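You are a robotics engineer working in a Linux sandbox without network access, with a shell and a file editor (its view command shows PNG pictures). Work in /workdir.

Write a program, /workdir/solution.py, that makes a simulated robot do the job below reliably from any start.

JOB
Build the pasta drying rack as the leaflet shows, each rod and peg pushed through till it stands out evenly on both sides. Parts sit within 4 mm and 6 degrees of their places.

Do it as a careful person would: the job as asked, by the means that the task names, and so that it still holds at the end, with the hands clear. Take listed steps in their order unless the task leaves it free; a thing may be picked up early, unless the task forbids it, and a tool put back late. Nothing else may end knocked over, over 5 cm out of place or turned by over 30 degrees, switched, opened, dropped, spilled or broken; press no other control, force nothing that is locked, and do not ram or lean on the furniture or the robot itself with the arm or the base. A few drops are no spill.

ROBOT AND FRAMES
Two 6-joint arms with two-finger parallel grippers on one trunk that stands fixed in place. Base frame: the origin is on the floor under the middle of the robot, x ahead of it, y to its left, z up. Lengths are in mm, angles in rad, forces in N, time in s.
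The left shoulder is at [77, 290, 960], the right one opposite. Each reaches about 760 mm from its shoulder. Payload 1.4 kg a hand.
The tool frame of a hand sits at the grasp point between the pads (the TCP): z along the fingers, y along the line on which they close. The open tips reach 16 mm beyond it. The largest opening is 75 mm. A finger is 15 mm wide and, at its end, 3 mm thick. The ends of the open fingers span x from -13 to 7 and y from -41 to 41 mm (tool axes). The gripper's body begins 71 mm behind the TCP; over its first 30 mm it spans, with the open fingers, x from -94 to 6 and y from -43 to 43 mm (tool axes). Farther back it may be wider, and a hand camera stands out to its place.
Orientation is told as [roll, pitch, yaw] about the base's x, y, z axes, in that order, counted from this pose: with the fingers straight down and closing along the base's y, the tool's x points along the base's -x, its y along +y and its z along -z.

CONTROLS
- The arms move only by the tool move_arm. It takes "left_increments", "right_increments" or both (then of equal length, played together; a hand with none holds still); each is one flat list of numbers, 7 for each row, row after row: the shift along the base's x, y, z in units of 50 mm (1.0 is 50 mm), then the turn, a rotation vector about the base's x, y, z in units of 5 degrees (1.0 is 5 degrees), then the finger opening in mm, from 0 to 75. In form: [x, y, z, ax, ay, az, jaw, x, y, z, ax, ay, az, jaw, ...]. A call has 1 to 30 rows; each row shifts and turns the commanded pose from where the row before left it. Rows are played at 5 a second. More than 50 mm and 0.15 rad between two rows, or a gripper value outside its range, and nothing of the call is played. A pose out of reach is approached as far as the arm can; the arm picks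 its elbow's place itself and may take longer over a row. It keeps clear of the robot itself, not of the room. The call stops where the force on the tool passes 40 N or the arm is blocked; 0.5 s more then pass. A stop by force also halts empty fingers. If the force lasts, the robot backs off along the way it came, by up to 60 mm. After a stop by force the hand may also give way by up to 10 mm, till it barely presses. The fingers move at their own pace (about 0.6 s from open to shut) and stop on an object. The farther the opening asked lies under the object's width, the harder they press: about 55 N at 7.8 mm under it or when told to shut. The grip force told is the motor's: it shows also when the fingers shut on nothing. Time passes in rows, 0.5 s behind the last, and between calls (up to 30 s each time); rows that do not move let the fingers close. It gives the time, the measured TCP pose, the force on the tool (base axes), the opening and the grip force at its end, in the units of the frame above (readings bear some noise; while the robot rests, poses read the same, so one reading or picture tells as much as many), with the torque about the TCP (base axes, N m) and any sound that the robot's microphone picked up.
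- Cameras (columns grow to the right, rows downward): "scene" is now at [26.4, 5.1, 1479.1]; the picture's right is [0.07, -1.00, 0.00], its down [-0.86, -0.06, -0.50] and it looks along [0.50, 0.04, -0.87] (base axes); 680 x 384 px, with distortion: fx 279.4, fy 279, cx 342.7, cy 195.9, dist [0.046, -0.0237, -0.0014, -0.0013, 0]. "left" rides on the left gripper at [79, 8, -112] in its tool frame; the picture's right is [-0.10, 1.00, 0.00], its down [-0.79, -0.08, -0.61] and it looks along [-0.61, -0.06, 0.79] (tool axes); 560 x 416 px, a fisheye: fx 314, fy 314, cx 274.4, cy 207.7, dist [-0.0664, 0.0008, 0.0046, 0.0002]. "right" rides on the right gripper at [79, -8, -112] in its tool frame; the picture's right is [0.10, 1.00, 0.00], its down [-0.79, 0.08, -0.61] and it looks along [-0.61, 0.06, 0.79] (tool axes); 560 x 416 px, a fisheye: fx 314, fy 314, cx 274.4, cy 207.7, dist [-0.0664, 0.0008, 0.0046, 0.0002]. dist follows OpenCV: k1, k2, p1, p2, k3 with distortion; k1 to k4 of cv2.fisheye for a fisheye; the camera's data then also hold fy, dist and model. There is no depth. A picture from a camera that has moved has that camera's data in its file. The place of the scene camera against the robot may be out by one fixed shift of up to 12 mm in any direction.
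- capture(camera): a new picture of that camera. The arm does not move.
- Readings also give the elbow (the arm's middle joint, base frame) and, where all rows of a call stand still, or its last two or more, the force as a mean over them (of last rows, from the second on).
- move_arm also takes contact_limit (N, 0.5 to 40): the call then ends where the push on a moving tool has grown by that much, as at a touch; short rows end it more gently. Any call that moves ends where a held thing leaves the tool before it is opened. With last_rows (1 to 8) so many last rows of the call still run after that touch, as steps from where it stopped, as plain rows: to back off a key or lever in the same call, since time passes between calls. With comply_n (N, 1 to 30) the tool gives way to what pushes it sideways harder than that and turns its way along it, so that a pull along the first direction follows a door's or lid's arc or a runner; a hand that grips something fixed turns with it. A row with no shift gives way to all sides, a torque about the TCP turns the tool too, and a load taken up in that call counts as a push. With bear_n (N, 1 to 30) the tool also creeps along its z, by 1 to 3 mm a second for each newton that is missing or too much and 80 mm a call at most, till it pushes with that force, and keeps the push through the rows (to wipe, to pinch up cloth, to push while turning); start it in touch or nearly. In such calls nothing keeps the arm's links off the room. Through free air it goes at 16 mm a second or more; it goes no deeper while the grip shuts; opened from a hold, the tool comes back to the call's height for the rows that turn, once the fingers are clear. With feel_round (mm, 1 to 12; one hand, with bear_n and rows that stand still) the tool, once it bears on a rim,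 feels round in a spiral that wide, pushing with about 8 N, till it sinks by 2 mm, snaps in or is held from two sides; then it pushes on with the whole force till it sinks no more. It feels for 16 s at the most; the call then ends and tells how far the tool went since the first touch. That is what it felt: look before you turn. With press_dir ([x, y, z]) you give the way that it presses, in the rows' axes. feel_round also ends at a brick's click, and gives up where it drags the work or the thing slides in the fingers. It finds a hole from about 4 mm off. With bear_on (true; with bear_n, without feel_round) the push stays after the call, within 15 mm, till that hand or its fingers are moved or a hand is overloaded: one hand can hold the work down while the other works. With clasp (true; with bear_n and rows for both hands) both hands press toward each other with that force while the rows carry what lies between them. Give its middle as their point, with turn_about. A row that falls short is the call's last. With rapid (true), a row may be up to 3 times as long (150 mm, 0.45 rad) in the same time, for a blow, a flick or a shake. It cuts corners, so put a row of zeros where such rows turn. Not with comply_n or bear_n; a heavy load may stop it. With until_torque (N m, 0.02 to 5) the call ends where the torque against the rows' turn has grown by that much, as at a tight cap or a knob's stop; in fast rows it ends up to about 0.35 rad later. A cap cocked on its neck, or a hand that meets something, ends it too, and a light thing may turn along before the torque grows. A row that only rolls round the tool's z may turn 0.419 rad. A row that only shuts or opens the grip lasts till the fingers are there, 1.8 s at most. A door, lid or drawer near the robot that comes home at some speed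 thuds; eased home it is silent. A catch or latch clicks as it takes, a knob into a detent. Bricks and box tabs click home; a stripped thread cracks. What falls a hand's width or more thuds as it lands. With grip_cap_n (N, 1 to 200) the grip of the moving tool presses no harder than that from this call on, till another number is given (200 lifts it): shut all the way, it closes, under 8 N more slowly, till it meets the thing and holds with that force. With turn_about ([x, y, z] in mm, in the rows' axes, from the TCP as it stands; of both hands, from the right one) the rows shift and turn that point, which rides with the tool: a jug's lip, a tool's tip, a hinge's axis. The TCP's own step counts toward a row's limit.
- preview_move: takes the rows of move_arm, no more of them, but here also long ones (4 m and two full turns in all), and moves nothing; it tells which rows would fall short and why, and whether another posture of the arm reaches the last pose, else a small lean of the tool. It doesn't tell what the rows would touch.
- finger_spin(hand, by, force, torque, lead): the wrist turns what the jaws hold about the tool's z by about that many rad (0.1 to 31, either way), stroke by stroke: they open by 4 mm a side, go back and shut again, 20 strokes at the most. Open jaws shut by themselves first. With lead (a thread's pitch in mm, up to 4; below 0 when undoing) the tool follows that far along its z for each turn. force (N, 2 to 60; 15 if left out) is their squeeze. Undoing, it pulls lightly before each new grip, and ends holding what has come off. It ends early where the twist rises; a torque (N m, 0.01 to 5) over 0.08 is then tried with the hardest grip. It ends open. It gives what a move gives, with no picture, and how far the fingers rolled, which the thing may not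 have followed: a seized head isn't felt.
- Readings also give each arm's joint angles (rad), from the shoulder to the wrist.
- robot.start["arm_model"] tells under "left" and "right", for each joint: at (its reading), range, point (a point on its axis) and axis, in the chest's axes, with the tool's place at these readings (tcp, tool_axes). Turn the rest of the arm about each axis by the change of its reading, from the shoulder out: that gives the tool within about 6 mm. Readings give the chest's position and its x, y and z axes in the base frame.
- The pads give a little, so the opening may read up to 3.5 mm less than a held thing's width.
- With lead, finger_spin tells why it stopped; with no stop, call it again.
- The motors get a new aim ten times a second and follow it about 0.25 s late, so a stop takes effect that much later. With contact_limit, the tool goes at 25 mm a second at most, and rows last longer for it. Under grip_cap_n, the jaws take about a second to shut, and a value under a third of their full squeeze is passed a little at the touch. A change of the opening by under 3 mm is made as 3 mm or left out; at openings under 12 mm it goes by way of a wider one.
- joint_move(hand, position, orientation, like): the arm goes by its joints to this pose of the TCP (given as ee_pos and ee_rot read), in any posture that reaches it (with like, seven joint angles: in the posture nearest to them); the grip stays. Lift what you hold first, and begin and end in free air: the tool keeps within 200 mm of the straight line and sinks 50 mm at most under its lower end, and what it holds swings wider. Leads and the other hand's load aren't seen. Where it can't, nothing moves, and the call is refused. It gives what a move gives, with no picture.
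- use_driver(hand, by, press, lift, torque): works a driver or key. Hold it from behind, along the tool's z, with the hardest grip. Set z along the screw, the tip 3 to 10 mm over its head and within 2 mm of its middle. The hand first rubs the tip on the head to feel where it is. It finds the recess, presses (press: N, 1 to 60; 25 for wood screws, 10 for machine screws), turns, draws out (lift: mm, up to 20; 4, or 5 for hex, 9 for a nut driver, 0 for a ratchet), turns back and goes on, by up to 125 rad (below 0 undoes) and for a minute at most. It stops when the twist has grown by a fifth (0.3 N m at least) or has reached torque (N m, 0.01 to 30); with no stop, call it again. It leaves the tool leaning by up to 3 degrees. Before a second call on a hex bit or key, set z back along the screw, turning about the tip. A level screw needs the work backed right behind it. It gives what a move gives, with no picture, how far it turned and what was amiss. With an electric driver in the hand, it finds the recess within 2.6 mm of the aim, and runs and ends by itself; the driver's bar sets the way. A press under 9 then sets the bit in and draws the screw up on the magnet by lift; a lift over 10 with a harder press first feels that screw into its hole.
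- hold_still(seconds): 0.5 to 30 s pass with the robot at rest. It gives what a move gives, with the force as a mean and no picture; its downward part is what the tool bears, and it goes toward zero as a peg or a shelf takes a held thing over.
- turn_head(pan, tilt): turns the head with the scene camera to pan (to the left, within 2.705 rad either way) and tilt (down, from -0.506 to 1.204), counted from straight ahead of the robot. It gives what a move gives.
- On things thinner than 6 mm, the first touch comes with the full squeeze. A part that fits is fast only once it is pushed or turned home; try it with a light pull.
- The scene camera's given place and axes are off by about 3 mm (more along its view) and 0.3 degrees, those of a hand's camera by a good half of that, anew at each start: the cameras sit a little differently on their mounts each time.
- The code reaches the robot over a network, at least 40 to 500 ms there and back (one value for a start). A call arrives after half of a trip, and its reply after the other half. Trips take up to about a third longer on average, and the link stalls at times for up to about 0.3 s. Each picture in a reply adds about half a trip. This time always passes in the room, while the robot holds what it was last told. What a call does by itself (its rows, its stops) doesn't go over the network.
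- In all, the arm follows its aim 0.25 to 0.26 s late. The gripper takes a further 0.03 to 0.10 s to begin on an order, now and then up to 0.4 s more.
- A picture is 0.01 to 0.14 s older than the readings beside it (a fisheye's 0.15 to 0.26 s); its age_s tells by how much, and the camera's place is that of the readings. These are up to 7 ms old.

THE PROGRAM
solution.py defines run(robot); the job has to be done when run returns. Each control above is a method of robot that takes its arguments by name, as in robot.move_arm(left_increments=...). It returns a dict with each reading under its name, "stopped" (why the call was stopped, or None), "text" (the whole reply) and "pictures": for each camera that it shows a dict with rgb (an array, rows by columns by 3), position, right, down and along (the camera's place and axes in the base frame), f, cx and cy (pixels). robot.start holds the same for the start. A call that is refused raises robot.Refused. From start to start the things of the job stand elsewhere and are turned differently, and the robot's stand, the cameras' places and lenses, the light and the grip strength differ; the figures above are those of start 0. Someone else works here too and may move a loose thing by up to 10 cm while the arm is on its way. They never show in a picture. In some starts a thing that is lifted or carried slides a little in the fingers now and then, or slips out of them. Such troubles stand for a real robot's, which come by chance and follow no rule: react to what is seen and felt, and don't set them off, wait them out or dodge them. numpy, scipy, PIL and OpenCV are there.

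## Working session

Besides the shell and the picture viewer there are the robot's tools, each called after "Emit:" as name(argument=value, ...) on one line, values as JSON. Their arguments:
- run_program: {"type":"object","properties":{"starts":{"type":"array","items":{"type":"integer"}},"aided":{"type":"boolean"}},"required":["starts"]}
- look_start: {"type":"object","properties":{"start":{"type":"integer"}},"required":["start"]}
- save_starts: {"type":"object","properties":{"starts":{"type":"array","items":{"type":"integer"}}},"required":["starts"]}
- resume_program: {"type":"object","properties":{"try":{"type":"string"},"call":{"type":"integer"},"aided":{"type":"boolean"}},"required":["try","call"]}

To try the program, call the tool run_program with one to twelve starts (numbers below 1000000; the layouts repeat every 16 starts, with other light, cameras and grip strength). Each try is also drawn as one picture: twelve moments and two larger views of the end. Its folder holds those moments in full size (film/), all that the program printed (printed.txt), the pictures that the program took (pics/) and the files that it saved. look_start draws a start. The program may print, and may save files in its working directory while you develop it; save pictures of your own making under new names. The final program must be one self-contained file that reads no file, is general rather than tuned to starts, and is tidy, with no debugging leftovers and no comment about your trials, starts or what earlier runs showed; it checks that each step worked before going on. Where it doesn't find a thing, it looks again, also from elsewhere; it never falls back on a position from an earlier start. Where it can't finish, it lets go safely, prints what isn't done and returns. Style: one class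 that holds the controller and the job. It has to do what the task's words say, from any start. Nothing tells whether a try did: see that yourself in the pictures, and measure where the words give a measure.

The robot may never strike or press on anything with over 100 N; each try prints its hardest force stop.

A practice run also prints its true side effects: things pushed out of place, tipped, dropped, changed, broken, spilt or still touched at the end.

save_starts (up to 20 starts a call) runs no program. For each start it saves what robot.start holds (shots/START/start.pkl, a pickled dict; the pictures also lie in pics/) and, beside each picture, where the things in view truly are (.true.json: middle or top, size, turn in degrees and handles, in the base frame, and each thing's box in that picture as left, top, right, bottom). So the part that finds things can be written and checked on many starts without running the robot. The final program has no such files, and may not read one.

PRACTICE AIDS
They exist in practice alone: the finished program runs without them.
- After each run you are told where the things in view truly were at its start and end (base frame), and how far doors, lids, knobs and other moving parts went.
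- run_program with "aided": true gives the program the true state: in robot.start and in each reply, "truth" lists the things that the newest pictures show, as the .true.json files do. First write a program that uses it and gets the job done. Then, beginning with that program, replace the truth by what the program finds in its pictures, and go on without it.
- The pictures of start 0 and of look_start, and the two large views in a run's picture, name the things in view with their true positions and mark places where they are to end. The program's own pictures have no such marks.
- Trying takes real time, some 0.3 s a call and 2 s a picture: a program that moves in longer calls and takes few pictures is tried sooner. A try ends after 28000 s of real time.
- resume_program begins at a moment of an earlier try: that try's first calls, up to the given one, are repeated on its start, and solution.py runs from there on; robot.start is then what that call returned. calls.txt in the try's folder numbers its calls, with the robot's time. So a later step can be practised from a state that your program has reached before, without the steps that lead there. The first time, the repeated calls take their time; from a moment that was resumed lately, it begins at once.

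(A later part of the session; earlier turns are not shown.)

```bash
cd /workdir; cat src/a_geometry.py
```

```text
"""Builds the pasta drying rack: two uprights, the top beam, two locking pegs, five rods.

The arms' own readings are far coarser than the fits, so one Kalman filter holds the poses of
all parts and the errors of arms and cameras. It is fed with the parts' edges in the pictures
of all three cameras, and every fit is aimed, made and checked through it.
Lengths are in mm, angles in rad unless a name or a comment says degrees.
"""
from collections import namedtuple
from itertools import product
from types import SimpleNamespace

import cv2
import numpy as np
from scipy.ndimage import binary_erosion, binary_opening, gaussian_filter1d
from scipy.sparse.csgraph import dijkstra
from scipy.spatial import ConvexHull
from scipy.spatial.distance import cdist
from scipy.spatial.transform import Rotation

HANDS = ("left", "right")
OTHER = {"left": "right", "right": "left"}
EX, EY, EZ = np.eye(3)
DEG = np.pi / 180
Match = namedtuple("Match", "share length ends")
Hold = namedtuple("Hold", "rating hand grip twin")

# The kit. All parts have the axes of the finished rack: x along the beam, y along the rods, z up.
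TABLE_Z = 740.0  # first guess, refined by the filter
WORK_AREA = ((130.0, -720.0), (900.0, 720.0))
KIT = {"base": 1, "beam": 1, "upright": 2, "rod": 5, "peg": 2}
NAMES = [kind if count == 1 else f"{kind} {k}" for kind, count in KIT.items() for k in range(count)]
MORTISE_X = 112.0
ROD_PITCH = 38.0
FOOT_Z, SHOULDER_Z, PEG_HOLE_Z, TOP_Z = -102.0, 68.0, 102.6, 122.0  # on an upright
UPRIGHT_Z, BEAM_Z = 113.0, 195.0  # their middles over the base's middle
ROUND = {"rod": (6.0, 130.0), "peg": (5.0, 35.0)}  # radius, half length
# How each part goes in, in its own axes: the way, how far from the rim to home, the longest push, its leading tips.
SEATS = {
    "upright": SimpleNamespace(way=-EZ, deep=20.0, step=20.0, tips=np.array([-TOP_Z * EZ])),
    "beam": SimpleNamespace(way=-EZ, deep=54.0, step=20.0, tips=np.array([(MORTISE_X, 0, -14), (-MORTISE_X, 0, -14)])),
    "peg": SimpleNamespace(way=EY, deep=46.0, step=18.0, tips=np.array([35 * EY])),
    "rod": SimpleNamespace(way=EY, deep=150.0, step=36.0, tips=np.array([130 * EY])),
}
# The leaflet's steps: each part and its place along the base, the far ones first.
STEPS = [("upright", MORTISE_X), ("upright", -MORTISE_X), ("beam", 0), ("peg", MORTISE_X), ("peg", -MORTISE_X)]
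STEPS += [("rod", ROD_PITCH * hole) for hole in (2, 1, 0, -1, -2)]

# The arm. Joints: heading, shoulder, elbow, wrist pitch, wrist side, roll.
JOINT_LOW = np.array([-2.5, -1.536, 0.035, -1.536, -1.536, -2.059])
JOINT_HIGH = np.array([2.5, 2.059, 3.054, 1.536, 1.536, 2.059])
JOINT_LEVER = np.array([550.0, 550, 450, 280, 220, 160])  # about how far the hand goes for each rad
UPPER_ARM, FOREARM, WRIST = 264.0, np.array([245.0, 0, 60]), 74.0
WRIST_TO_TCP = np.array([166.3, 0, -44.0])
TOOL_ON_WRIST = np.array([[0, 0, 1.0], [0, 1, 0], [-1, 0, 0]])
FINGERS_DOWN = np.diag([-1.0, 1, -1])
PINCH = 8 * EZ  # where the pads bear on a part, in the tool's axes


def unit(v):
    v = np.asarray(v, float)
    return v / np.maximum(np.linalg.norm(v, axis=-1, keepdims=True), 1e-12)


def turn(vector):
    """The rotation matrix of a rotation vector."""
    return cv2.Rodrigues(np.asarray(vector, float))[0]


def turn_of(matrix):
    """The rotation vector of a rotation matrix or a pose."""
    return Rotation.from_matrix(matrix[:3, :3]).as_rotvec()


def frame(at=(0, 0, 0), axes=None):
    pose = np.eye(4)
    pose[:3, 3] = at
    if axes is not None:
        pose[:3, :3] = axes
    return pose


def inverse(pose):
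    return frame(-pose[:3, :3].T @ pose[:3, 3], pose[:3, :3].T)


def carry(pose, points):
    return np.asarray(points, float) @ pose[:3, :3].T + pose[:3, 3]


def shifted(pose, by):
    return frame(by) @ pose


def nudge(step):
    """The pose of a small shift and turn, given as six numbers."""
    return frame(step[:3], turn(step[3:]))


def offset(pose):
    return np.r_[pose[:3, 3], turn_of(pose)]


def blend(start, end, share):
    """The pose at a share of the straight way between two poses."""
    rotation = turn(share * turn_of(end[:3, :3] @ start[:3, :3].T)) @ start[:3, :3]
    return frame(start[:3, 3] + share * (end[:3, 3] - start[:3, 3]), rotation)


def adjoint(pose):
    """Maps a small motion in a pose's own axes to the same motion in its parent's."""
    matrix = np.zeros((6, 6))
    matrix[:3, :3] = matrix[3:, 3:] = pose[:3, :3]
    matrix[:3, 3:] = np.cross(pose[:3, 3], pose[:3, :3].T).T
    return matrix


def tool_axes(heading, lean, roll=0.0):
    """Fingers down, leaned toward a heading, and rolled about themselves."""
    return turn(EZ * heading) @ turn(-EY * lean) @ turn(EZ * roll) @ FINGERS_DOWN


def arm_root(hand):
    return np.array([60.0, 300.0 if hand == "left" else -300.0, 960.0])


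def arm_chain(hand, joints):
    """The tool's pose, and a point and the axis of each joint."""
    axes = (EZ, EY, EY, EY, EZ, EX)
    links = (20 * EX, UPPER_ARM * EZ, FOREARM, WRIST * EX, 0 * EX, WRIST_TO_TCP)
    angles = joints - np.array([0, 0, np.pi / 2, 0, 0, 0])
    rotation, point, points, directions = np.eye(3), arm_root(hand), [], []
    for axis, link, angle in zip(axes, links, angles):
        points.append(point)
        directions.append(rotation @ axis)
        rotation = rotation @ turn(axis * angle)
        point = point + rotation @ link
    return frame(point, rotation @ TOOL_ON_WRIST), np.array(points), np.array(directions)


def arm_pose(hand, joints):
    return arm_chain(hand, joints)[0]


def link_centres(hand, joints):
    """Centres of balls that fill the upper arm (six), the forearm, the wrist and the motor on top of it."""
    (_, shoulder, elbow, bend, wrist, _), axes = arm_chain(hand, joints)[1:]
    bulge, shares = elbow + 40 * turn(-np.pi / 2 * axes[2]) @ unit(bend - elbow), np.arange(7.0)[:, None]
    return np.vstack([shoulder + shares[:6] / 5 * (elbow - shoulder), bulge + shares / 6 * (bend - bulge),
                      (bend + wrist) / 2, wrist, wrist + 62 * axes[4]])


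def arm_joints(hand, pose):
    """Joint angles for a pose or a stack of poses, and by how much the arm could reach farther."""
    rotation = pose[..., :3, :3] @ TOOL_ON_WRIST.T
    x, y, z = np.moveaxis(pose[..., :3, 3] - rotation @ WRIST_TO_TCP - arm_root(hand), -1, 0)
    heading = np.arctan2(y, x)
    cos, sin = np.cos(heading)[..., None], np.sin(heading)[..., None]
    ahead, aside = cos * rotation[..., 0, :] + sin * rotation[..., 1, :], cos * rotation[..., 1, :] - sin * rotation[..., 0, :]
    pitch = np.arctan2(-rotation[..., 2, 0], ahead[..., 0])
    out, up = np.hypot(x, y) - 20 - WRIST * np.cos(pitch), z + WRIST * np.sin(pitch)
    a, b, span = UPPER_ARM, np.linalg.norm(FOREARM), np.hypot(out, up)
    shoulder = np.arctan2(out, up) - np.arccos(np.clip((a * a + span * span - b * b) / (2 * a * span), -1, 1))
    elbow = np.arccos(np.clip((span * span - a * a - b * b) / (2 * a * b), -1, 1)) + np.arctan2(FOREARM[2], FOREARM[0])
    bend = (pitch - shoulder - elbow + 1.5 * np.pi) % (2 * np.pi) - np.pi
    side, roll = np.arcsin(np.clip(aside[..., 0], -1, 1)), np.arctan2(-aside[..., 2], aside[..., 1])
    return np.stack([heading, shoulder, elbow, bend, side, roll], -1), a + b - span


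def camera_pose(picture):
    u, _, v = np.linalg.svd(np.array([picture["right"], picture["down"], picture["along"]], float).T)
    return frame(picture["position"], u @ v)


def project(picture, points):
    """Pixels of points given in the camera's axes."""
    x, y, z = np.moveaxis(points, -1, 0)
    k = picture["dist"]
    if picture["model"] == "fisheye":
        radius = np.maximum(np.hypot(x, y), 1e-9)
        angle = np.arctan2(radius, z)
        s = np.minimum(angle * angle, 1.5)
        scale = angle * (1 + s * (k[0] + s * (k[1] + s * (k[2] + s * k[3])))) / radius
        u, v = x * scale, y * scale
    else:
        a, b = x / np.maximum(z, 1), y / np.maximum(z, 1)
        s = np.minimum(a * a + b * b, 2.5)
        scale = 1 + s * (k[0] + s * (k[1] + s * k[4]))
        u = a * scale + 2 * k[2] * a * b + k[3] * (s + 2 * a * a)
        v = b * scale + k[2] * (s + 2 * b * b) + 2 * k[3] * a * b
    return np.stack([picture["f"] * u + picture["cx"], picture["fy"] * v + picture["cy"]], -1)


def in_view(picture, pixels, border=6):
    height, width = picture["rgb"].shape[:2]
    u, v = pixels[..., 0], pixels[..., 1]
    inside = (u > border) & (v > border) & (u < width - 1 - border) & (v < height - 1 - border)
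    if picture["model"] == "fisheye":
        inside &= np.hypot(u - picture["cx"], v - picture["cy"]) < 305 - border
    return inside


def colours_at(image, pixels):
    pixels = pixels.astype(np.float32)
    return cv2.remap(image, pixels[..., 0], pixels[..., 1], cv2.INTER_LINEAR, borderMode=cv2.BORDER_REPLICATE)


def warmth(colours):
    """Above 0.1 on wood, about 0 on the robot, below 0 on the table."""
    return (colours[..., 0] - colours[..., 2]) / (colours[..., 0] + colours[..., 2] + 20)


def solid(points):
    """The planes of the convex hull of points; inside, all give values below 0."""
    return np.unique(ConvexHull(np.array(points, float)).equations.round(6), axis=0)


def corners(low, high):
    return np.array(list(product(*zip(low, high))), float)


def moved_solid(pose, planes):
    normals = planes[:, :3] @ pose[:3, :3].T
    return np.c_[normals, planes[:, 3] - normals @ pose[:3, 3]]


def hides(planes, eye, points, margin):
    """Whether a solid, grown by a margin, lies between the eye and each point."""
    start = planes[:, :3] @ eye + planes[:, 3] - margin
    rate = (points - eye) @ planes[:, :3].T
    rate[np.abs(rate) < 1e-9] = 1e-9
    share = -start / rate
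    enter, leave = np.where(rate < 0, share, 0).max(1), np.where(rate > 0, share, 1).min(1)
    return enter < np.minimum(leave, 1)


def straight_edge(start, end, face, other, kind="box", step=4.0):
    """Samples of an edge, a row each: point, direction, both faces' normals, length, kind."""
    start, end = np.array(start, float), np.array(end, float)
    length = np.linalg.norm(end - start)
    count = max(2, int(round((length - 2) / step)))
    shares = (1 + (np.arange(count) + 0.5) * (length - 2) / count) / length
    code = ("box", "rim", "outline").index(kind)
    return [np.r_[start + s * (end - start), unit(end - start), face, other, length / count, code] for s in shares]


def box_edges(low, high, keep=lambda point: True):
    rows, bounds = [], np.array([low, high], float)
    for axis, i, j in product(range(3), (0, 1), (0, 1)):
        u, v = (axis + 1) % 3, (axis + 2) % 3
        ends = bounds.copy()
        ends[:, u], ends[:, v] = bounds[i, u], bounds[j, v]
        rows += straight_edge(*ends, np.eye(3)[u] * (2 * i - 1), np.eye(3)[v] * (2 * j - 1))
    return [row for row in rows if keep(row[:3])]


def mortise_edges(half_height):
    rows = []
    for x, side, wall in product((-MORTISE_X, MORTISE_X), (-1, 1), (EX, EY, -EX, -EY)):
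        middle, along = np.array([x, 0, side * half_height]) + 11.3 * wall, 11.3 * np.cross(EZ, wall)
        rows += straight_edge(middle - along, middle + along, side * EZ, -wall, "rim", 2.5)
    return rows


def ring_edges(middle, radius, face, other, code):
    """Samples of a circle about y; face and other give the normals as (radial, axial)."""
    rows = []
    for angle in np.arange(16) * np.pi / 8:
        out = np.array([np.cos(angle), 0, np.sin(angle)])
        normals = [unit(n[0] * out + n[1] * EY) for n in (face, other)]
        rows.append(np.r_[middle + radius * out, np.cross(EY, out), *normals, radius * np.pi / 8, code])
    return rows


def make_shape(boxes, edges=(), solids=None):
    """A shape: its edges, its convex solids, and points all over its surface with their normals."""
    skin = []
    for (low, high), axis, side in product(boxes, range(3), (0, 1)):
        ticks = [np.linspace(a, b, int((b - a) // 9) + 2) for a, b in zip(low, high)]
        ticks[axis] = [(low, high)[side][axis]]
        skin += [np.r_[point, np.eye(3)[axis] * (2 * side - 1)] for point in product(*ticks)]
    skin = np.array(skin)
    return SimpleNamespace(edges=np.array(edges).reshape(-1, 14), skin=skin[:, :3], normals=skin[:, 3:],
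                           solids=solids or [solid(corners(*box)) for box in boxes],
                           radius=np.linalg.norm(skin[:, :3], axis=1).max())


def round_shape(radius, half):
    edges = []
    for side in (-1, 1):
        edges += ring_edges(EY * side * (half - 1.5), radius, (1, 0), (1, side), 2)
        edges += ring_edges(EY * side * half, radius - 1.5, (0, side), (1, side), 2)
    prism = [(radius * np.cos(a), y, radius * np.sin(a)) for a in np.arange(12) * np.pi / 6 for y in (-half, half)]
    inner = radius * 0.75
    return make_shape([((-inner, -half, -inner), (inner, half, inner))], edges, [solid(prism)])


def rest_shape(half_x, half_y, rail_y, height):
    """A plate with two rails."""
    rails = [((-half_x, y - 4, -3), (half_x, y + 4, height - 3)) for y in (-rail_y, rail_y)]
    return make_shape([((-half_x, -half_y, -3), (half_x, half_y, 3))] + rails)


def kit_shapes():
    base, beam = ((-140, -75, -11), (140, 75, 11)), ((-135, -20, -14), (135, 20, 14))
    body, tenons = ((-18, -11, FOOT_Z), (18, 11, SHOULDER_Z)), ((-11, -11, -TOP_Z), (11, 11, TOP_Z))
    beam_edges = box_edges(*beam) + mortise_edges(14)
    upright_edges = box_edges(*body, keep=lambda p: abs(p[0]) > 11.5)
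    upright_edges += box_edges(*tenons, keep=lambda p: abs(p[2]) < TOP_Z - 3 and not FOOT_Z - 1 < p[2] < SHOULDER_Z + 1)
    for out, end in product((EX, EY, -EX, -EY), (EZ, -EZ)):
        along, chamfer = np.cross(EZ, out), unit(out + end)
        for reach, z, face in ((9, TOP_Z, end), (11, TOP_Z - 2, out)):
            middle = reach * out + z * end
            upright_edges += straight_edge(middle - reach * along, middle + reach * along, face, chamfer, "outline", 3)
    for side in (-1, 1):
        upright_edges += ring_edges(np.array([0, 11 * side, PEG_HOLE_Z]), 5.3, (0, side), (-1, 0), 1)
        for hole in range(-2, 3):
            beam_edges += ring_edges(np.array([hole * ROD_PITCH, 20 * side, 0]), 6.3, (0, side), (-1, 0), 1)
    return {
        "base": make_shape([base], box_edges(*base) + mortise_edges(11)),
        "beam": make_shape([beam], beam_edges),
        "upright": make_shape([body, tenons], upright_edges),
        "rod": round_shape(*ROUND["rod"]),
        "peg": round_shape(*ROUND["peg"]),
        "rod rest": rest_shape(95, 82, 78, 22),
        "peg rest": rest_shape(40, 34, 22, 21),
    }


def finger_corners(side):
    outline = [(7, 0, 16), (7, 3, 16), (-8, 0, 16), (-8, 3, 16), (7, 0, -71), (7, 24, -71), (7, 24, -52),
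               (-72, 0, -71), (-72, 22, -71)]
    return np.array(outline, float) * (1, side, 1)


def finger_skin(side):
    ends = finger_corners(side)
    return np.vstack([np.linspace(ends[a], ends[b], 10) for a, b in ((0, 4), (1, 6), (2, 7), (3, 8))])


def depth_in(kind, points):
    """How far points lie outside a shape (below 0: inside)."""
    return np.min([(points @ planes[:, :3].T + planes[:, 3]).max(-1) for planes in SHAPES[kind].solids], 0)


def top_view(picture, view, height, cell, low, high):
    """A picture laid out on a level plane: the cells' places, and their colours (0 where it shows nothing)."""
    x, y = np.meshgrid(np.arange(low[0], high[0], cell), np.arange(low[1], high[1], cell), indexing="ij")
    places = np.stack([x, y, np.full_like(x, height)], -1)
    local = carry(inverse(view), places)
    pixels = project(picture, local)
    shown = in_view(picture, pixels, 1) & (local[..., 2] > 0)
    return places, colours_at(picture["rgb"].astype(np.float32), pixels) * shown[..., None]


def largest_patch(mask):
    count, labels, stats, _ = cv2.connectedComponentsWithStats(mask.astype(np.uint8))
    return labels == 1 + stats[1:, cv2.CC_STAT_AREA].argmax() if count > 1 else mask


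def outline_filled(mask):
    filled = np.zeros(mask.shape, np.uint8)
    if mask.any():
        cv2.fillConvexPoly(filled, cv2.convexHull(cv2.findNonZero(mask.astype(np.uint8))), 1)
    return filled > 0


def table_and_leaflet(colours):
    """Which cells of a top view show the table with what lies on it, and which the leaflet."""
    blue = (warmth(colours) < -0.05) & (colours[..., 2] > 55)
    table = outline_filled(binary_opening(blue, iterations=5))
    level = np.median(colours[blue & table, 2]) if table.any() else 255
    leaflet = outline_filled(largest_patch(binary_opening(table & (colours.min(-1) > 1.05 * level), iterations=2)))
    return table & ~leaflet, leaflet


def likeness(kind, lie, colours, table):
    """From 0 to 1, how much each colour of a top view is like that of a part's lit top."""
    red, green, blue = np.moveaxis(colours, -1, 0)
    wooden = np.clip(warmth(colours) * 8, 0, 1) * table
    if kind == "rod":
        return wooden * np.clip(2 * (green / np.median(green[table]) - 1), 0, 1)
    if kind == "peg" and lie == 0:
        hue = (green - blue) / np.maximum(red - blue, 10)
        return wooden * np.clip(5 * (np.percentile(hue[wooden >= wooden.max()], 70) - hue), 0, 1)
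    if kind.startswith("peg"):
        return wooden
    return wooden * np.clip(3.3 * (red / np.percentile(red[wooden >= wooden.max()], 60) - 0.6), 0, 1)


def stencil(kind, axes, cell):
    """Weights that give 1 on the top view of a part and 0 on anything even."""
    ticks = np.arange(-int(SHAPES[kind].radius / cell) - 6, int(SHAPES[kind].radius / cell) + 7) * cell
    points = np.stack(np.meshgrid(ticks, ticks, [0.0], indexing="ij"), -1)[:, :, 0] @ axes
    depth = depth_in(kind, points)
    from_hole = np.min([np.abs(points - middle).max(-1) - radius for middle, axis, radius in HOLES.get(kind, ())
                        if abs(axes[2] @ axis) > 0.5] + [np.full(depth.shape, 99)], 0)
    inside, around = (depth < -0.7) & (from_hole > 1), (depth > 1) & (depth < 9)
    weights = inside / inside.sum() - around / around.sum()
    if (from_hole < 0).any():
        hole, rim = from_hole < 0, inside & (from_hole < 10)
        weights = 0.75 * weights + 0.25 * (rim / rim.sum() - hole / hole.sum())
    return weights.astype(np.float32)


def grips(kind, by_end=False):
    """Ways to hold a part, but for its symmetries: the tool's pose in its axes, the width gripped, a rating.
    The pads cross the part's long axis at a place, lean along it, and reach past it by a depth."""
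    if kind == "upright":
        sides = [(EX, -EY, EZ, 36, (7, 16)), (EY, -EX, EZ, 22, (14, 22))]
        angles, places = range(-60, 61, 15), (-65, -35, -5, 25, 50)
    elif kind == "beam":
        sides = [(EY, -EZ, EX, 40, (9,)), (EZ, EY, EX, 28, (16,))]
        angles, places = range(-60, 61, 10), range(-75, 76, 25)
    elif kind == "rod":
        sides, angles, places = [(EX, -EZ, EY, 12, (9, 5))], range(-45, 46, 15), (-50, -105)
    else:
        sides, angles, places = [(EX, -EZ, EY, 10, (8, 5))], range(-40, 41, 10), (-29, -32) if by_end else (-3, 1)
    found = []
    for (close, into, along, width, depths), angle, place, flip in product(sides, angles, places, (1, -1)):
        cos, sin = np.cos(angle * DEG), np.sin(angle * DEG)
        toward = cos * into + sin * along
        for depth in depths:
            uncovered = max(15 - depth / max(abs(sin), 0.01), 0) / cos
            at = (place + np.sign(sin) * uncovered / 2) * along + ((depth - 7.5 * abs(sin)) / cos - 16) * toward
            axes = np.c_[np.cross(flip * close, toward), flip * close, toward]
            rating = depth / (1.5 if kind in ROUND else 4) - abs(place) / (10 if kind == "beam" else 25) - (angle / 30) ** 2
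            found.append(SimpleNamespace(pose=frame(at, axes), width=width, rating=rating))
    return found


def swivelled(load, axes):
    """The pose in the tool's axes of a held part, turned between the pads to other axes."""
    return frame(PINCH - axes @ carry(inverse(load), PINCH), axes)


def symmetries(kind):
    rolls = np.arange(0, 360, 10) * DEG if kind in ROUND else [0]
    return np.array([frame(axes=turn(EZ * half) @ turn(EY * roll)) for half in (0, np.pi) for roll in rolls])


def nearest_twin(kind, pose):
    """The symmetry of a part that is nearest to a pose."""
    twin = frame(axes=turn(EZ * (np.pi if pose[1, 1] < 0 else 0)))
    rest = inverse(twin) @ pose
    return twin @ frame(axes=turn(EY * np.arctan2(rest[0, 2], rest[0, 0]) * (kind in ROUND)))


def parking_pose(hand):
    """Out of the way and out of the head camera's view of the kit."""
    return frame((300, 480 if hand == "left" else -480, 1020), tool_axes(0, 10 * DEG))


SHAPES = kit_shapes()
MORTISES = [(EX * x, EZ, 10) for x in (-MORTISE_X, MORTISE_X)]
HOLES = {"base": MORTISES, "upright": [(EZ * PEG_HOLE_Z, EY, 4.5)],
         "beam": MORTISES + [(EX * ROD_PITCH * k, EY, 5) for k in range(-2, 3)]}
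# How each part can lie, the usual way first: its axes, and the heights of its middle and its top over the table.
LIES = {
    "base": [(np.eye(3), 11, 22)],
    "beam": [(np.eye(3), 14, 28), (turn(EX * np.pi / 2), 20, 40)],
    "upright": [(np.c_[EY, EZ, EX], 11, 22), (np.c_[EZ, -EY, EX], 18, 36)],
    "rod": [(np.eye(3), 22, 22), (np.eye(3), 6, 6)],
    "peg": [(np.eye(3), 21, 21), (np.eye(3), 5, 5)],
    "peg rest": [(np.eye(3), 3, 10)],
}
FINGERS = {side: solid(finger_corners(side)) for side in (-1, 1)}
PALM = make_shape((
    ((-94, -44, -92), (7, 44, -63)),  # the plate that the fingers run on
    ((-76, -32, -200), (-12, 32, -92)),  # the motors
    ((-12, -14, -130), (70, 14, -108)),  # the camera's stalk
))
CAMERA_BOX = make_shape([((-16, -16, -28), (16, 16, 2))])  # in the camera's axes
LINK_RADIUS = 45.0
SHOULDER_ROOM = 105.0  # what an upper arm needs round its root to turn
PLATFORM = make_shape([((150, -420, 860), (190, 420, 900))]).skin[::5]  # the front edge of the robot's stand
```

```bash
cd /workdir; cat src/c_filter.py
```

```text
    # ---------------------------------------------------------------- the filter

    def add_frame(self, name, parent, pose, spread, kind=None):
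        """Takes a frame into the filter, with its pose in its parent and that pose's spread."""
        if name not in self.frames:
            self.frames[name] = SimpleNamespace(span=self.add_states(6))
        entry = self.frames[name]
        entry.parent, entry.pose, entry.kind = parent, pose, kind
        self.cov[entry.span, :] = self.cov[:, entry.span] = 0
        self.loosen(name, spread)

    def add_states(self, count):
        first = len(self.cov)
        self.cov = np.pad(self.cov, (0, count))
        return slice(first, first + count)

    def loosen(self, name, spread, about=(0, 0, 0)):
        """Allows that a frame has moved: shifts (mm) and turns (degrees) in its own axes."""
        span, lever = self.frames[name].span, adjoint(frame(about))
        self.cov[span, span] += lever @ np.diag((np.array(spread, float) * (1, 1, 1, DEG, DEG, DEG)) ** 2) @ lever.T

    def locate(self, name):
        """A frame's pose in the base frame, and how its small motions follow from the states."""
        entry = self.frames[name]
        pose, slope = self.locate(entry.parent) if entry.parent else (np.eye(4), np.zeros((6, len(self.cov))))
        if name in HANDS:
            arm = self.arms[name]
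            tool, points, axes = arm_chain(name, arm.joints + arm.errors)
            slope[:, arm.span] = adjoint(pose) @ np.c_[np.cross(points, axes), axes].T
            pose = pose @ tool
        pose = pose @ entry.pose
        slope[:, entry.span] += adjoint(pose)
        return pose, slope

    def pose(self, name):
        return self.locate(name)[0]

    def relation(self, name, to, at=(0, 0, 0)):
        """The pose of a point of one frame in another, and its slope in that point's axes."""
        (pose, slope), (origin, origin_slope) = self.locate(name), self.locate(to)
        pose = pose @ frame(at)
        return inverse(origin) @ pose, adjoint(inverse(pose)) @ (slope - origin_slope)

    def doubt(self, name, to, at=(0, 0, 0)):
        slope = self.relation(name, to, at)[1]
        return np.sqrt(np.maximum(np.einsum("ij,jk,ik->i", slope, self.cov, slope), 0))

    def attach(self, name, parent, twin=np.eye(4)):
        """From now on the frame rides on another one. A symmetry (twin) renames its axes."""
        entry, (pose, slope) = self.frames[name], self.relation(name, parent)
        change = np.eye(len(self.cov))
        change[entry.span] = adjoint(inverse(twin)) @ slope
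        self.cov, entry.parent, entry.pose = change @ self.cov @ change.T, parent, pose @ twin

    def snapshot(self):
        return {n: f.pose for n, f in self.frames.items()}, {h: a.errors for h, a in self.arms.items()}

    def apply(self, snapshot, step):
        for name, pose in snapshot[0].items():
            self.frames[name].pose = pose @ nudge(step[self.frames[name].span])
        for hand, errors in snapshot[1].items():
            self.arms[hand].errors = errors + step[self.arms[hand].span]

    def assume(self, name, to, pose, spread, at=(0, 0, 0)):
        """Feeds in that a point of a frame has a known pose in another; None leaves an axis free."""
        known = [i for i, s in enumerate(spread) if s is not None]
        noise = np.array([spread[i] * (1 if i < 3 else DEG) for i in known])
        actual, slope = self.relation(name, to, at)
        miss, slope = offset(inverse(actual) @ pose)[known], slope[known]
        gain = self.cov @ slope.T @ np.linalg.inv(slope @ self.cov @ slope.T + np.diag(noise ** 2))
        self.apply(self.snapshot(), gain @ miss)
        self.cov = self.cov - gain @ slope @ self.cov
        self.cov = (self.cov + self.cov.T) / 2

    def follow_arm(self, hand, joints):
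        """Takes in new joint readings; the farther an arm went, the less its old error holds."""
        arm, entry = self.arms[hand], self.frames[hand]
        way, arm.joints = np.abs(joints - arm.joints), joints
        if way.max() < 0.003:
            return
        self.cov[arm.span, arm.span] += np.diag(JOINT_PLAY ** 2 * np.minimum(way / 0.3, 1))
        keep = np.exp(-way.sum() / 0.6)
        entry.pose = nudge(keep * offset(entry.pose))
        self.cov[entry.span, :] *= keep
        self.cov[:, entry.span] *= keep
        self.loosen(hand, np.sqrt(1 - keep ** 2) * TOOL_WANDER + (0.1, 0.1, 0.1, 0.03, 0.03, 0.03), about=(0, 0, -100))

    # ---------------------------------------------------------------- seeing

    def parts(self):
        return [name for name, entry in self.frames.items() if entry.kind]

    def hand_solids(self, hand, tool, gap):
        """The fingers, the gripper's body and the camera of a hand at a pose."""
        fingers = [moved_solid(tool @ frame(EY * side * gap / 2), FINGERS[side]) for side in (-1, 1)]
        camera = moved_solid(tool @ self.frames[hand + " camera"].pose, CAMERA_BOX.solids[0])
        return fingers + [moved_solid(tool, planes) for planes in PALM.solids] + [camera]

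    def screens(self, camera, poses):
        """What can hide an edge from a camera: solids with margins, and the arms' links."""
        solids, links = [], []
        for name, pose in poses.items():
            if self.frames[name].kind:
                solids += [(moved_solid(pose, planes), -0.4) for planes in SHAPES[self.frames[name].kind].solids]
        for hand in HANDS:
            own = self.hand_solids(hand, poses[hand], self.arms[hand].gap)
            if hand == camera:
                solids += [(planes, 1.0) for planes in own[:3]]
            else:
                solids += [(planes, 2.0) for planes in own[:2]] + [(planes, 6.0) for planes in own[2:]]
                links.append(link_centres(hand, self.arms[hand].joints))
        return solids, np.vstack(links)

    @staticmethod
    def unhidden(screens, eye, points):
        solids, links = screens
        seen = np.ones(len(points), bool)
        for planes, margin in solids:
            seen &= ~hides(planes, eye, points, margin)
        rays, centres = points - eye, links - eye
        share = np.clip(rays @ centres.T / (rays * rays).sum(1)[:, None], 0, 1)
        return seen & (np.linalg.norm(share[..., None] * rays[:, None] - centres, axis=2) > 50).all(1)

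    @staticmethod
    def facing_edges(kind, eye):
        """The edge samples of a shape that face an eye: point, direction, way into the part, length, crease."""
        rows = SHAPES[kind].edges
        point, along, face, other, length, code = *np.split(rows[:, :12], 4, 1), rows[:, 12], rows[:, 13]
        view = unit(eye - point)
        a, b = (view * face).sum(1), (view * other).sum(1)
        crease = np.minimum(a, b) > 0.1 * (code == 2)
        shown = np.where(code == 1, a > 0.2, (np.maximum(a, b) > 0.1) & ((code == 0) | ~crease))
        sliver = np.where(code == 0, (np.minimum(a, b) > 0) & (np.minimum(a, b) < 0.07), False)
        keep = shown & ~sliver
        found = [point[keep], along[keep], -(face + other)[keep], length[keep], (crease & (code == 0))[keep]]
        found[2][(code == 1)[keep]] = -other[keep & (code == 1)]
        if kind in ROUND:
            radius, half = ROUND[kind]
            toward, distance = unit(eye * (1, 0, 1)), max(np.hypot(eye[0], eye[2]), radius * 1.5)
            ticks = np.arange(3 - half, half - 2.9, 4.0)[:, None] * EY
            for side in (-1, 1):
                out = radius / distance * toward + side * np.sqrt(1 - (radius / distance) ** 2) * np.cross(EY, toward)
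                count = len(ticks)
                more = [ticks + radius * out, np.tile(EY, (count, 1)), np.tile(-out, (count, 1)),
                        np.full(count, 4.0), np.zeros(count, bool)]
                found = [np.concatenate(pair) for pair in zip(found, more)]
        return found

    def expected_edges(self, camera, picture, names):
        """Where the filter expects edges in a picture, and how they move with the states."""
        located = {name: self.locate(name) for name in self.parts() + list(HANDS)}
        view, view_slope = self.locate(camera + " camera")
        screens, into = self.screens(camera, {n: pose for n, (pose, _) in located.items()}), inverse(view)
        rows = []
        for index, name in enumerate(names):
            pose = located[name][0]
            point, along, inward, length, crease = self.facing_edges(self.frames[name].kind, carry(inverse(pose), view[:3, 3]))
            rows.append(np.c_[carry(pose, point), along @ pose[:3, :3].T, inward @ pose[:3, :3].T, length, crease,
                              np.full(len(point), index)])
        rows = np.vstack(rows)
        local = carry(into, rows[:, :3])
        rows = rows[in_view(picture, project(picture, local)) & (local[:, 2] > 25)]
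        rows = rows[self.unhidden(screens, view[:3, 3], rows[:, :3])]
        points, owner = rows[:, :3], rows[:, 11].astype(int)
        pixels = project(picture, carry(into, points))
        by_point = np.stack([project(picture, carry(into, points + 0.01 * axis)) - pixels for axis in np.eye(3)], -1) / 0.01
        along, inward = (np.einsum("nij,nj->ni", by_point, rows[:, k:k + 3]) for k in (3, 6))
        normal = unit(along[:, ::-1] * (1, -1))
        normal *= np.where((normal * inward).sum(1) > 0, -1, 1)[:, None]
        by_motion = np.concatenate([by_point, np.cross(points[:, None], by_point)], 2)
        slope, end = np.zeros((len(rows), 2, len(self.cov))), np.zeros(len(rows), bool)
        for index, name in enumerate(names):
            own = owner == index
            slope[own] = by_motion[own] @ (located[name][1] - view_slope)
            if self.frames[name].kind in ROUND:
                end[own] = np.abs((unit(by_point[own] @ located[name][0][:3, 1]) * normal[own]).sum(1)) > 0.6
        return SimpleNamespace(pixels=pixels, normal=normal, slope=slope, owner=owner, crease=rows[:, 10] > 0, end=end,
                               length=np.linalg.norm(along, axis=1) * rows[:, 9])

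    @staticmethod
    def find_edges(image, edges, reach):
        """For each expected edge, how far out along its normal a fitting one lies, and how strong it is."""
        ticks = np.arange(-np.ceil(reach.max()) - 3, np.ceil(reach.max()) + 3.1, 0.5)
        line = edges.pixels[:, None] + ticks[None, :, None] * edges.normal[:, None]
        across = edges.normal[:, None, ::-1] * (1, -1)
        profile = sum(colours_at(image, line + k * across) for k in (-1.2, 0, 1.2)) / 3
        strength = 2 * np.linalg.norm(gaussian_filter1d(profile, 1.4, axis=1, order=1), axis=2)
        wooden = warmth(profile) > 0.06
        middle = strength[:, 4:-4]
        peak = (middle > strength[:, 3:-5]) & (middle >= strength[:, 5:-3]) & (middle > 2.5) & wooden[:, :-8]
        peak &= wooden[:, 8:] | ~edges.crease[:, None]
        spread = ticks[4:-4] / reach[:, None]
        score = peak * np.sqrt(np.minimum(middle, 30)) * np.exp(-1.2 * spread ** 2) * (np.abs(spread) <= 1)
        rows, best = np.arange(len(score)), score.argmax(1) + 4
        a, b, c = (strength[rows, best + k] for k in (-1, 0, 1))
        return ticks[best] + 0.25 * (a - c) / np.minimum(a - 2 * b + c, -1e-6), b * (score.max(1) > 0)

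    @staticmethod
    def edge_distances(image):
        """For eight ways that an edge can face, the distance to the nearest edge of wood facing so."""
        smooth = cv2.GaussianBlur(image, (0, 0), 0.9)
        dx, dy = cv2.Sobel(smooth, cv2.CV_32F, 1, 0), cv2.Sobel(smooth, cv2.CV_32F, 0, 1)
        channel = (dx * dx + dy * dy).argmax(2)[..., None]
        dx, dy = (np.take_along_axis(d, channel, 2)[..., 0] for d in (dx, dy))
        v, u = np.nonzero(cv2.Canny(dx.astype(np.int16), dy.astype(np.int16), 22, 45, L2gradient=True))
        pixels, normal = np.c_[u, v], unit(np.c_[dx[v, u], dy[v, u]])
        pixels, normal = np.vstack([pixels, pixels]), np.vstack([normal, -normal])
        wooden = warmth(colours_at(image, (pixels - 2.5 * normal)[:, None][:32000])[:, 0]) > 0.08
        pixels, normal = pixels[:32000][wooden], normal[:32000][wooden]
        maps = np.ones((8, *image.shape[:2]), np.uint8)
        for way in range(8):
            facing = normal @ (np.cos(way * np.pi / 4), np.sin(way * np.pi / 4)) > 0.85
            maps[way, pixels[facing, 1], pixels[facing, 0]] = 0
        return np.array([cv2.distanceTransform(m, cv2.DIST_L2, 3) for m in maps])

    @staticmethod
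    def mismatch(distances, pixels, normal, cap):
        """From 0 to 1, how far rows of edge samples lie from real edges that face their way."""
        way = np.round(np.arctan2(normal[:, 1], normal[:, 0]) / (np.pi / 4)).astype(int) % 8
        u, v = (np.clip((pixels[:, k::2] + 0.5).astype(np.int32), 0, distances.shape[2 - k] - 1) for k in (0, 1))
        return np.minimum(distances[way, v, u] / cap, 1).mean(1)

    def search_states(self, distances, edges, start):
        """A sampling search, within the filter's doubt, for states that lay the expected edges on real ones."""
        count, weight = 350, edges.length * (1 + 5 * edges.end)
        chosen = np.searchsorted(np.cumsum(weight), (np.arange(count) + 0.5) * weight.sum() / count)
        values, vectors = np.linalg.eigh(self.cov)
        root = vectors * np.sqrt(np.maximum(values, 0))
        flow = edges.slope[chosen].reshape(2 * count, -1)
        _, sizes, modes = np.linalg.svd(flow @ root, full_matrices=False)
        sizes = sizes / np.sqrt(count)
        basis = root @ modes[:np.clip((sizes > 0.4).sum(), 2, 14)].T
        origin, flow = edges.pixels[chosen].ravel() - flow @ start, flow @ basis
        draws = self.random.normal(0, 1.2, (2500, basis.shape[1]))
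        for cap in np.geomspace(np.clip(sizes[0], 4, 14), 2.5, 8):
            cost = self.mismatch(distances, origin + draws @ flow.T, edges.normal[chosen], cap) + 0.004 * (draws ** 2).sum(1)
            best = draws[np.argsort(cost)[:40]]
            parents = best[self.random.integers(0, 40, (3, 700))]
            jitter = self.random.normal(0, 1, parents[0].shape) * np.minimum(0.25 * cap / sizes[:basis.shape[1]], 0.4)
            draws = np.vstack([best, parents[0] + 0.5 * (parents[1] - parents[2]) + jitter])
        return basis @ best[0]

    def search_ends(self, distances, edges, cov):
        """A change of the states that slides rods and pegs till their ends lie on real edges."""
        change = np.zeros(len(cov))
        for owner in np.unique(edges.owner[edges.end]):
            own = edges.end & (edges.owner == owner)
            slope = np.einsum("ni,nij->nj", edges.normal[own], edges.slope[own])
            doubt = np.sqrt(np.maximum(((slope @ cov) * slope).sum(1), 0.01))
            sigmas = np.linspace(-3.5, 3.5, 2 * int(7 * doubt.max()) + 3)
            changes = change + sigmas[:, None] * (cov @ slope[doubt.argmax()]) / doubt.max()
            pixels = edges.pixels[own].ravel() + changes @ edges.slope[own].reshape(-1, len(cov)).T
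            cost = self.mismatch(distances, pixels, edges.normal[own], 2.5) + 0.025 * sigmas ** 2
            if cost.min() < 0.7:
                change = changes[cost.argmin()]
        return change

    def fit_picture(self, camera, picture, names):
        """Updates the filter with a picture. Gives, for each part, the share of its expected edges that was found,
        their length in pixels, and the length found of a round part's ends less that not found."""
        image = picture["rgb"].astype(np.float32)
        prior, step, result = self.snapshot(), np.zeros(len(self.cov)), dict.fromkeys(names, Match(0, 0, 0))
        cov, distances = self.cov, self.edge_distances(image)
        for stage, reach in enumerate((None, None, 5.0, 3.5, 2.5, 2.0)):
            edges = self.expected_edges(camera, picture, names)
            if len(edges.pixels) < 12:
                self.apply(prior, 0 * step)
                return result
            slope = np.einsum("ni,nij->nj", edges.normal, edges.slope)
            doubt = np.sqrt(np.maximum(((slope @ self.cov) * slope).sum(1), 0))
            if reach is None:
                if max(np.percentile(doubt, 90), (doubt * edges.end).max()) > (7.0 if stage else 2.0):
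                    step = self.search_states(distances, edges, step)
                    self.apply(prior, step)
                continue
            if stage == 4:
                change = self.search_ends(distances, edges, cov)
                step, edges.pixels = step + change, edges.pixels + edges.slope @ change
            miss, strength = self.find_edges(image, edges, np.minimum(1.8 + 3 * doubt, reach))
            strength *= ~edges.end | (stage >= 4)
            weight = np.minimum(edges.length / 6, 1) * (strength > 0) / (0.6 ** 2 + (4 / np.maximum(strength, 1)) ** 2)
            bulge = (edges.owner[:, None] == np.arange(len(names))) * ~edges.crease[:, None] * 0.25
            target, left = miss + slope @ step, miss
            for _ in range(4):
                robust = weight / (1 + (left / (0.22 * reach)) ** 2) ** 1.5
                coupling, own = slope.T @ (robust[:, None] * bulge), 1 + robust @ bulge ** 2
                information = slope.T @ (robust[:, None] * slope) - coupling @ (coupling / own).T
                pull = slope.T @ (robust * target) - coupling @ ((robust * target) @ bulge / own)
                cov = np.linalg.solve(np.eye(len(step)) + self.cov @ information, self.cov)
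                step = cov @ pull
                left = target - slope @ step
                left = left - bulge @ ((robust * left) @ bulge / own)
            self.apply(prior, step)
        self.cov = (cov + cov.T) / 2
        good = (strength > 0) & (np.abs(left) < 0.9)
        for index, name in enumerate(names):
            length = edges.length * (edges.owner == index)
            result[name] = Match(length @ good / max(length.sum(), 1), length.sum(), length @ (edges.end * (2 * good - 1)))
        self.last_fit = (edges, good, miss)
        return result
```

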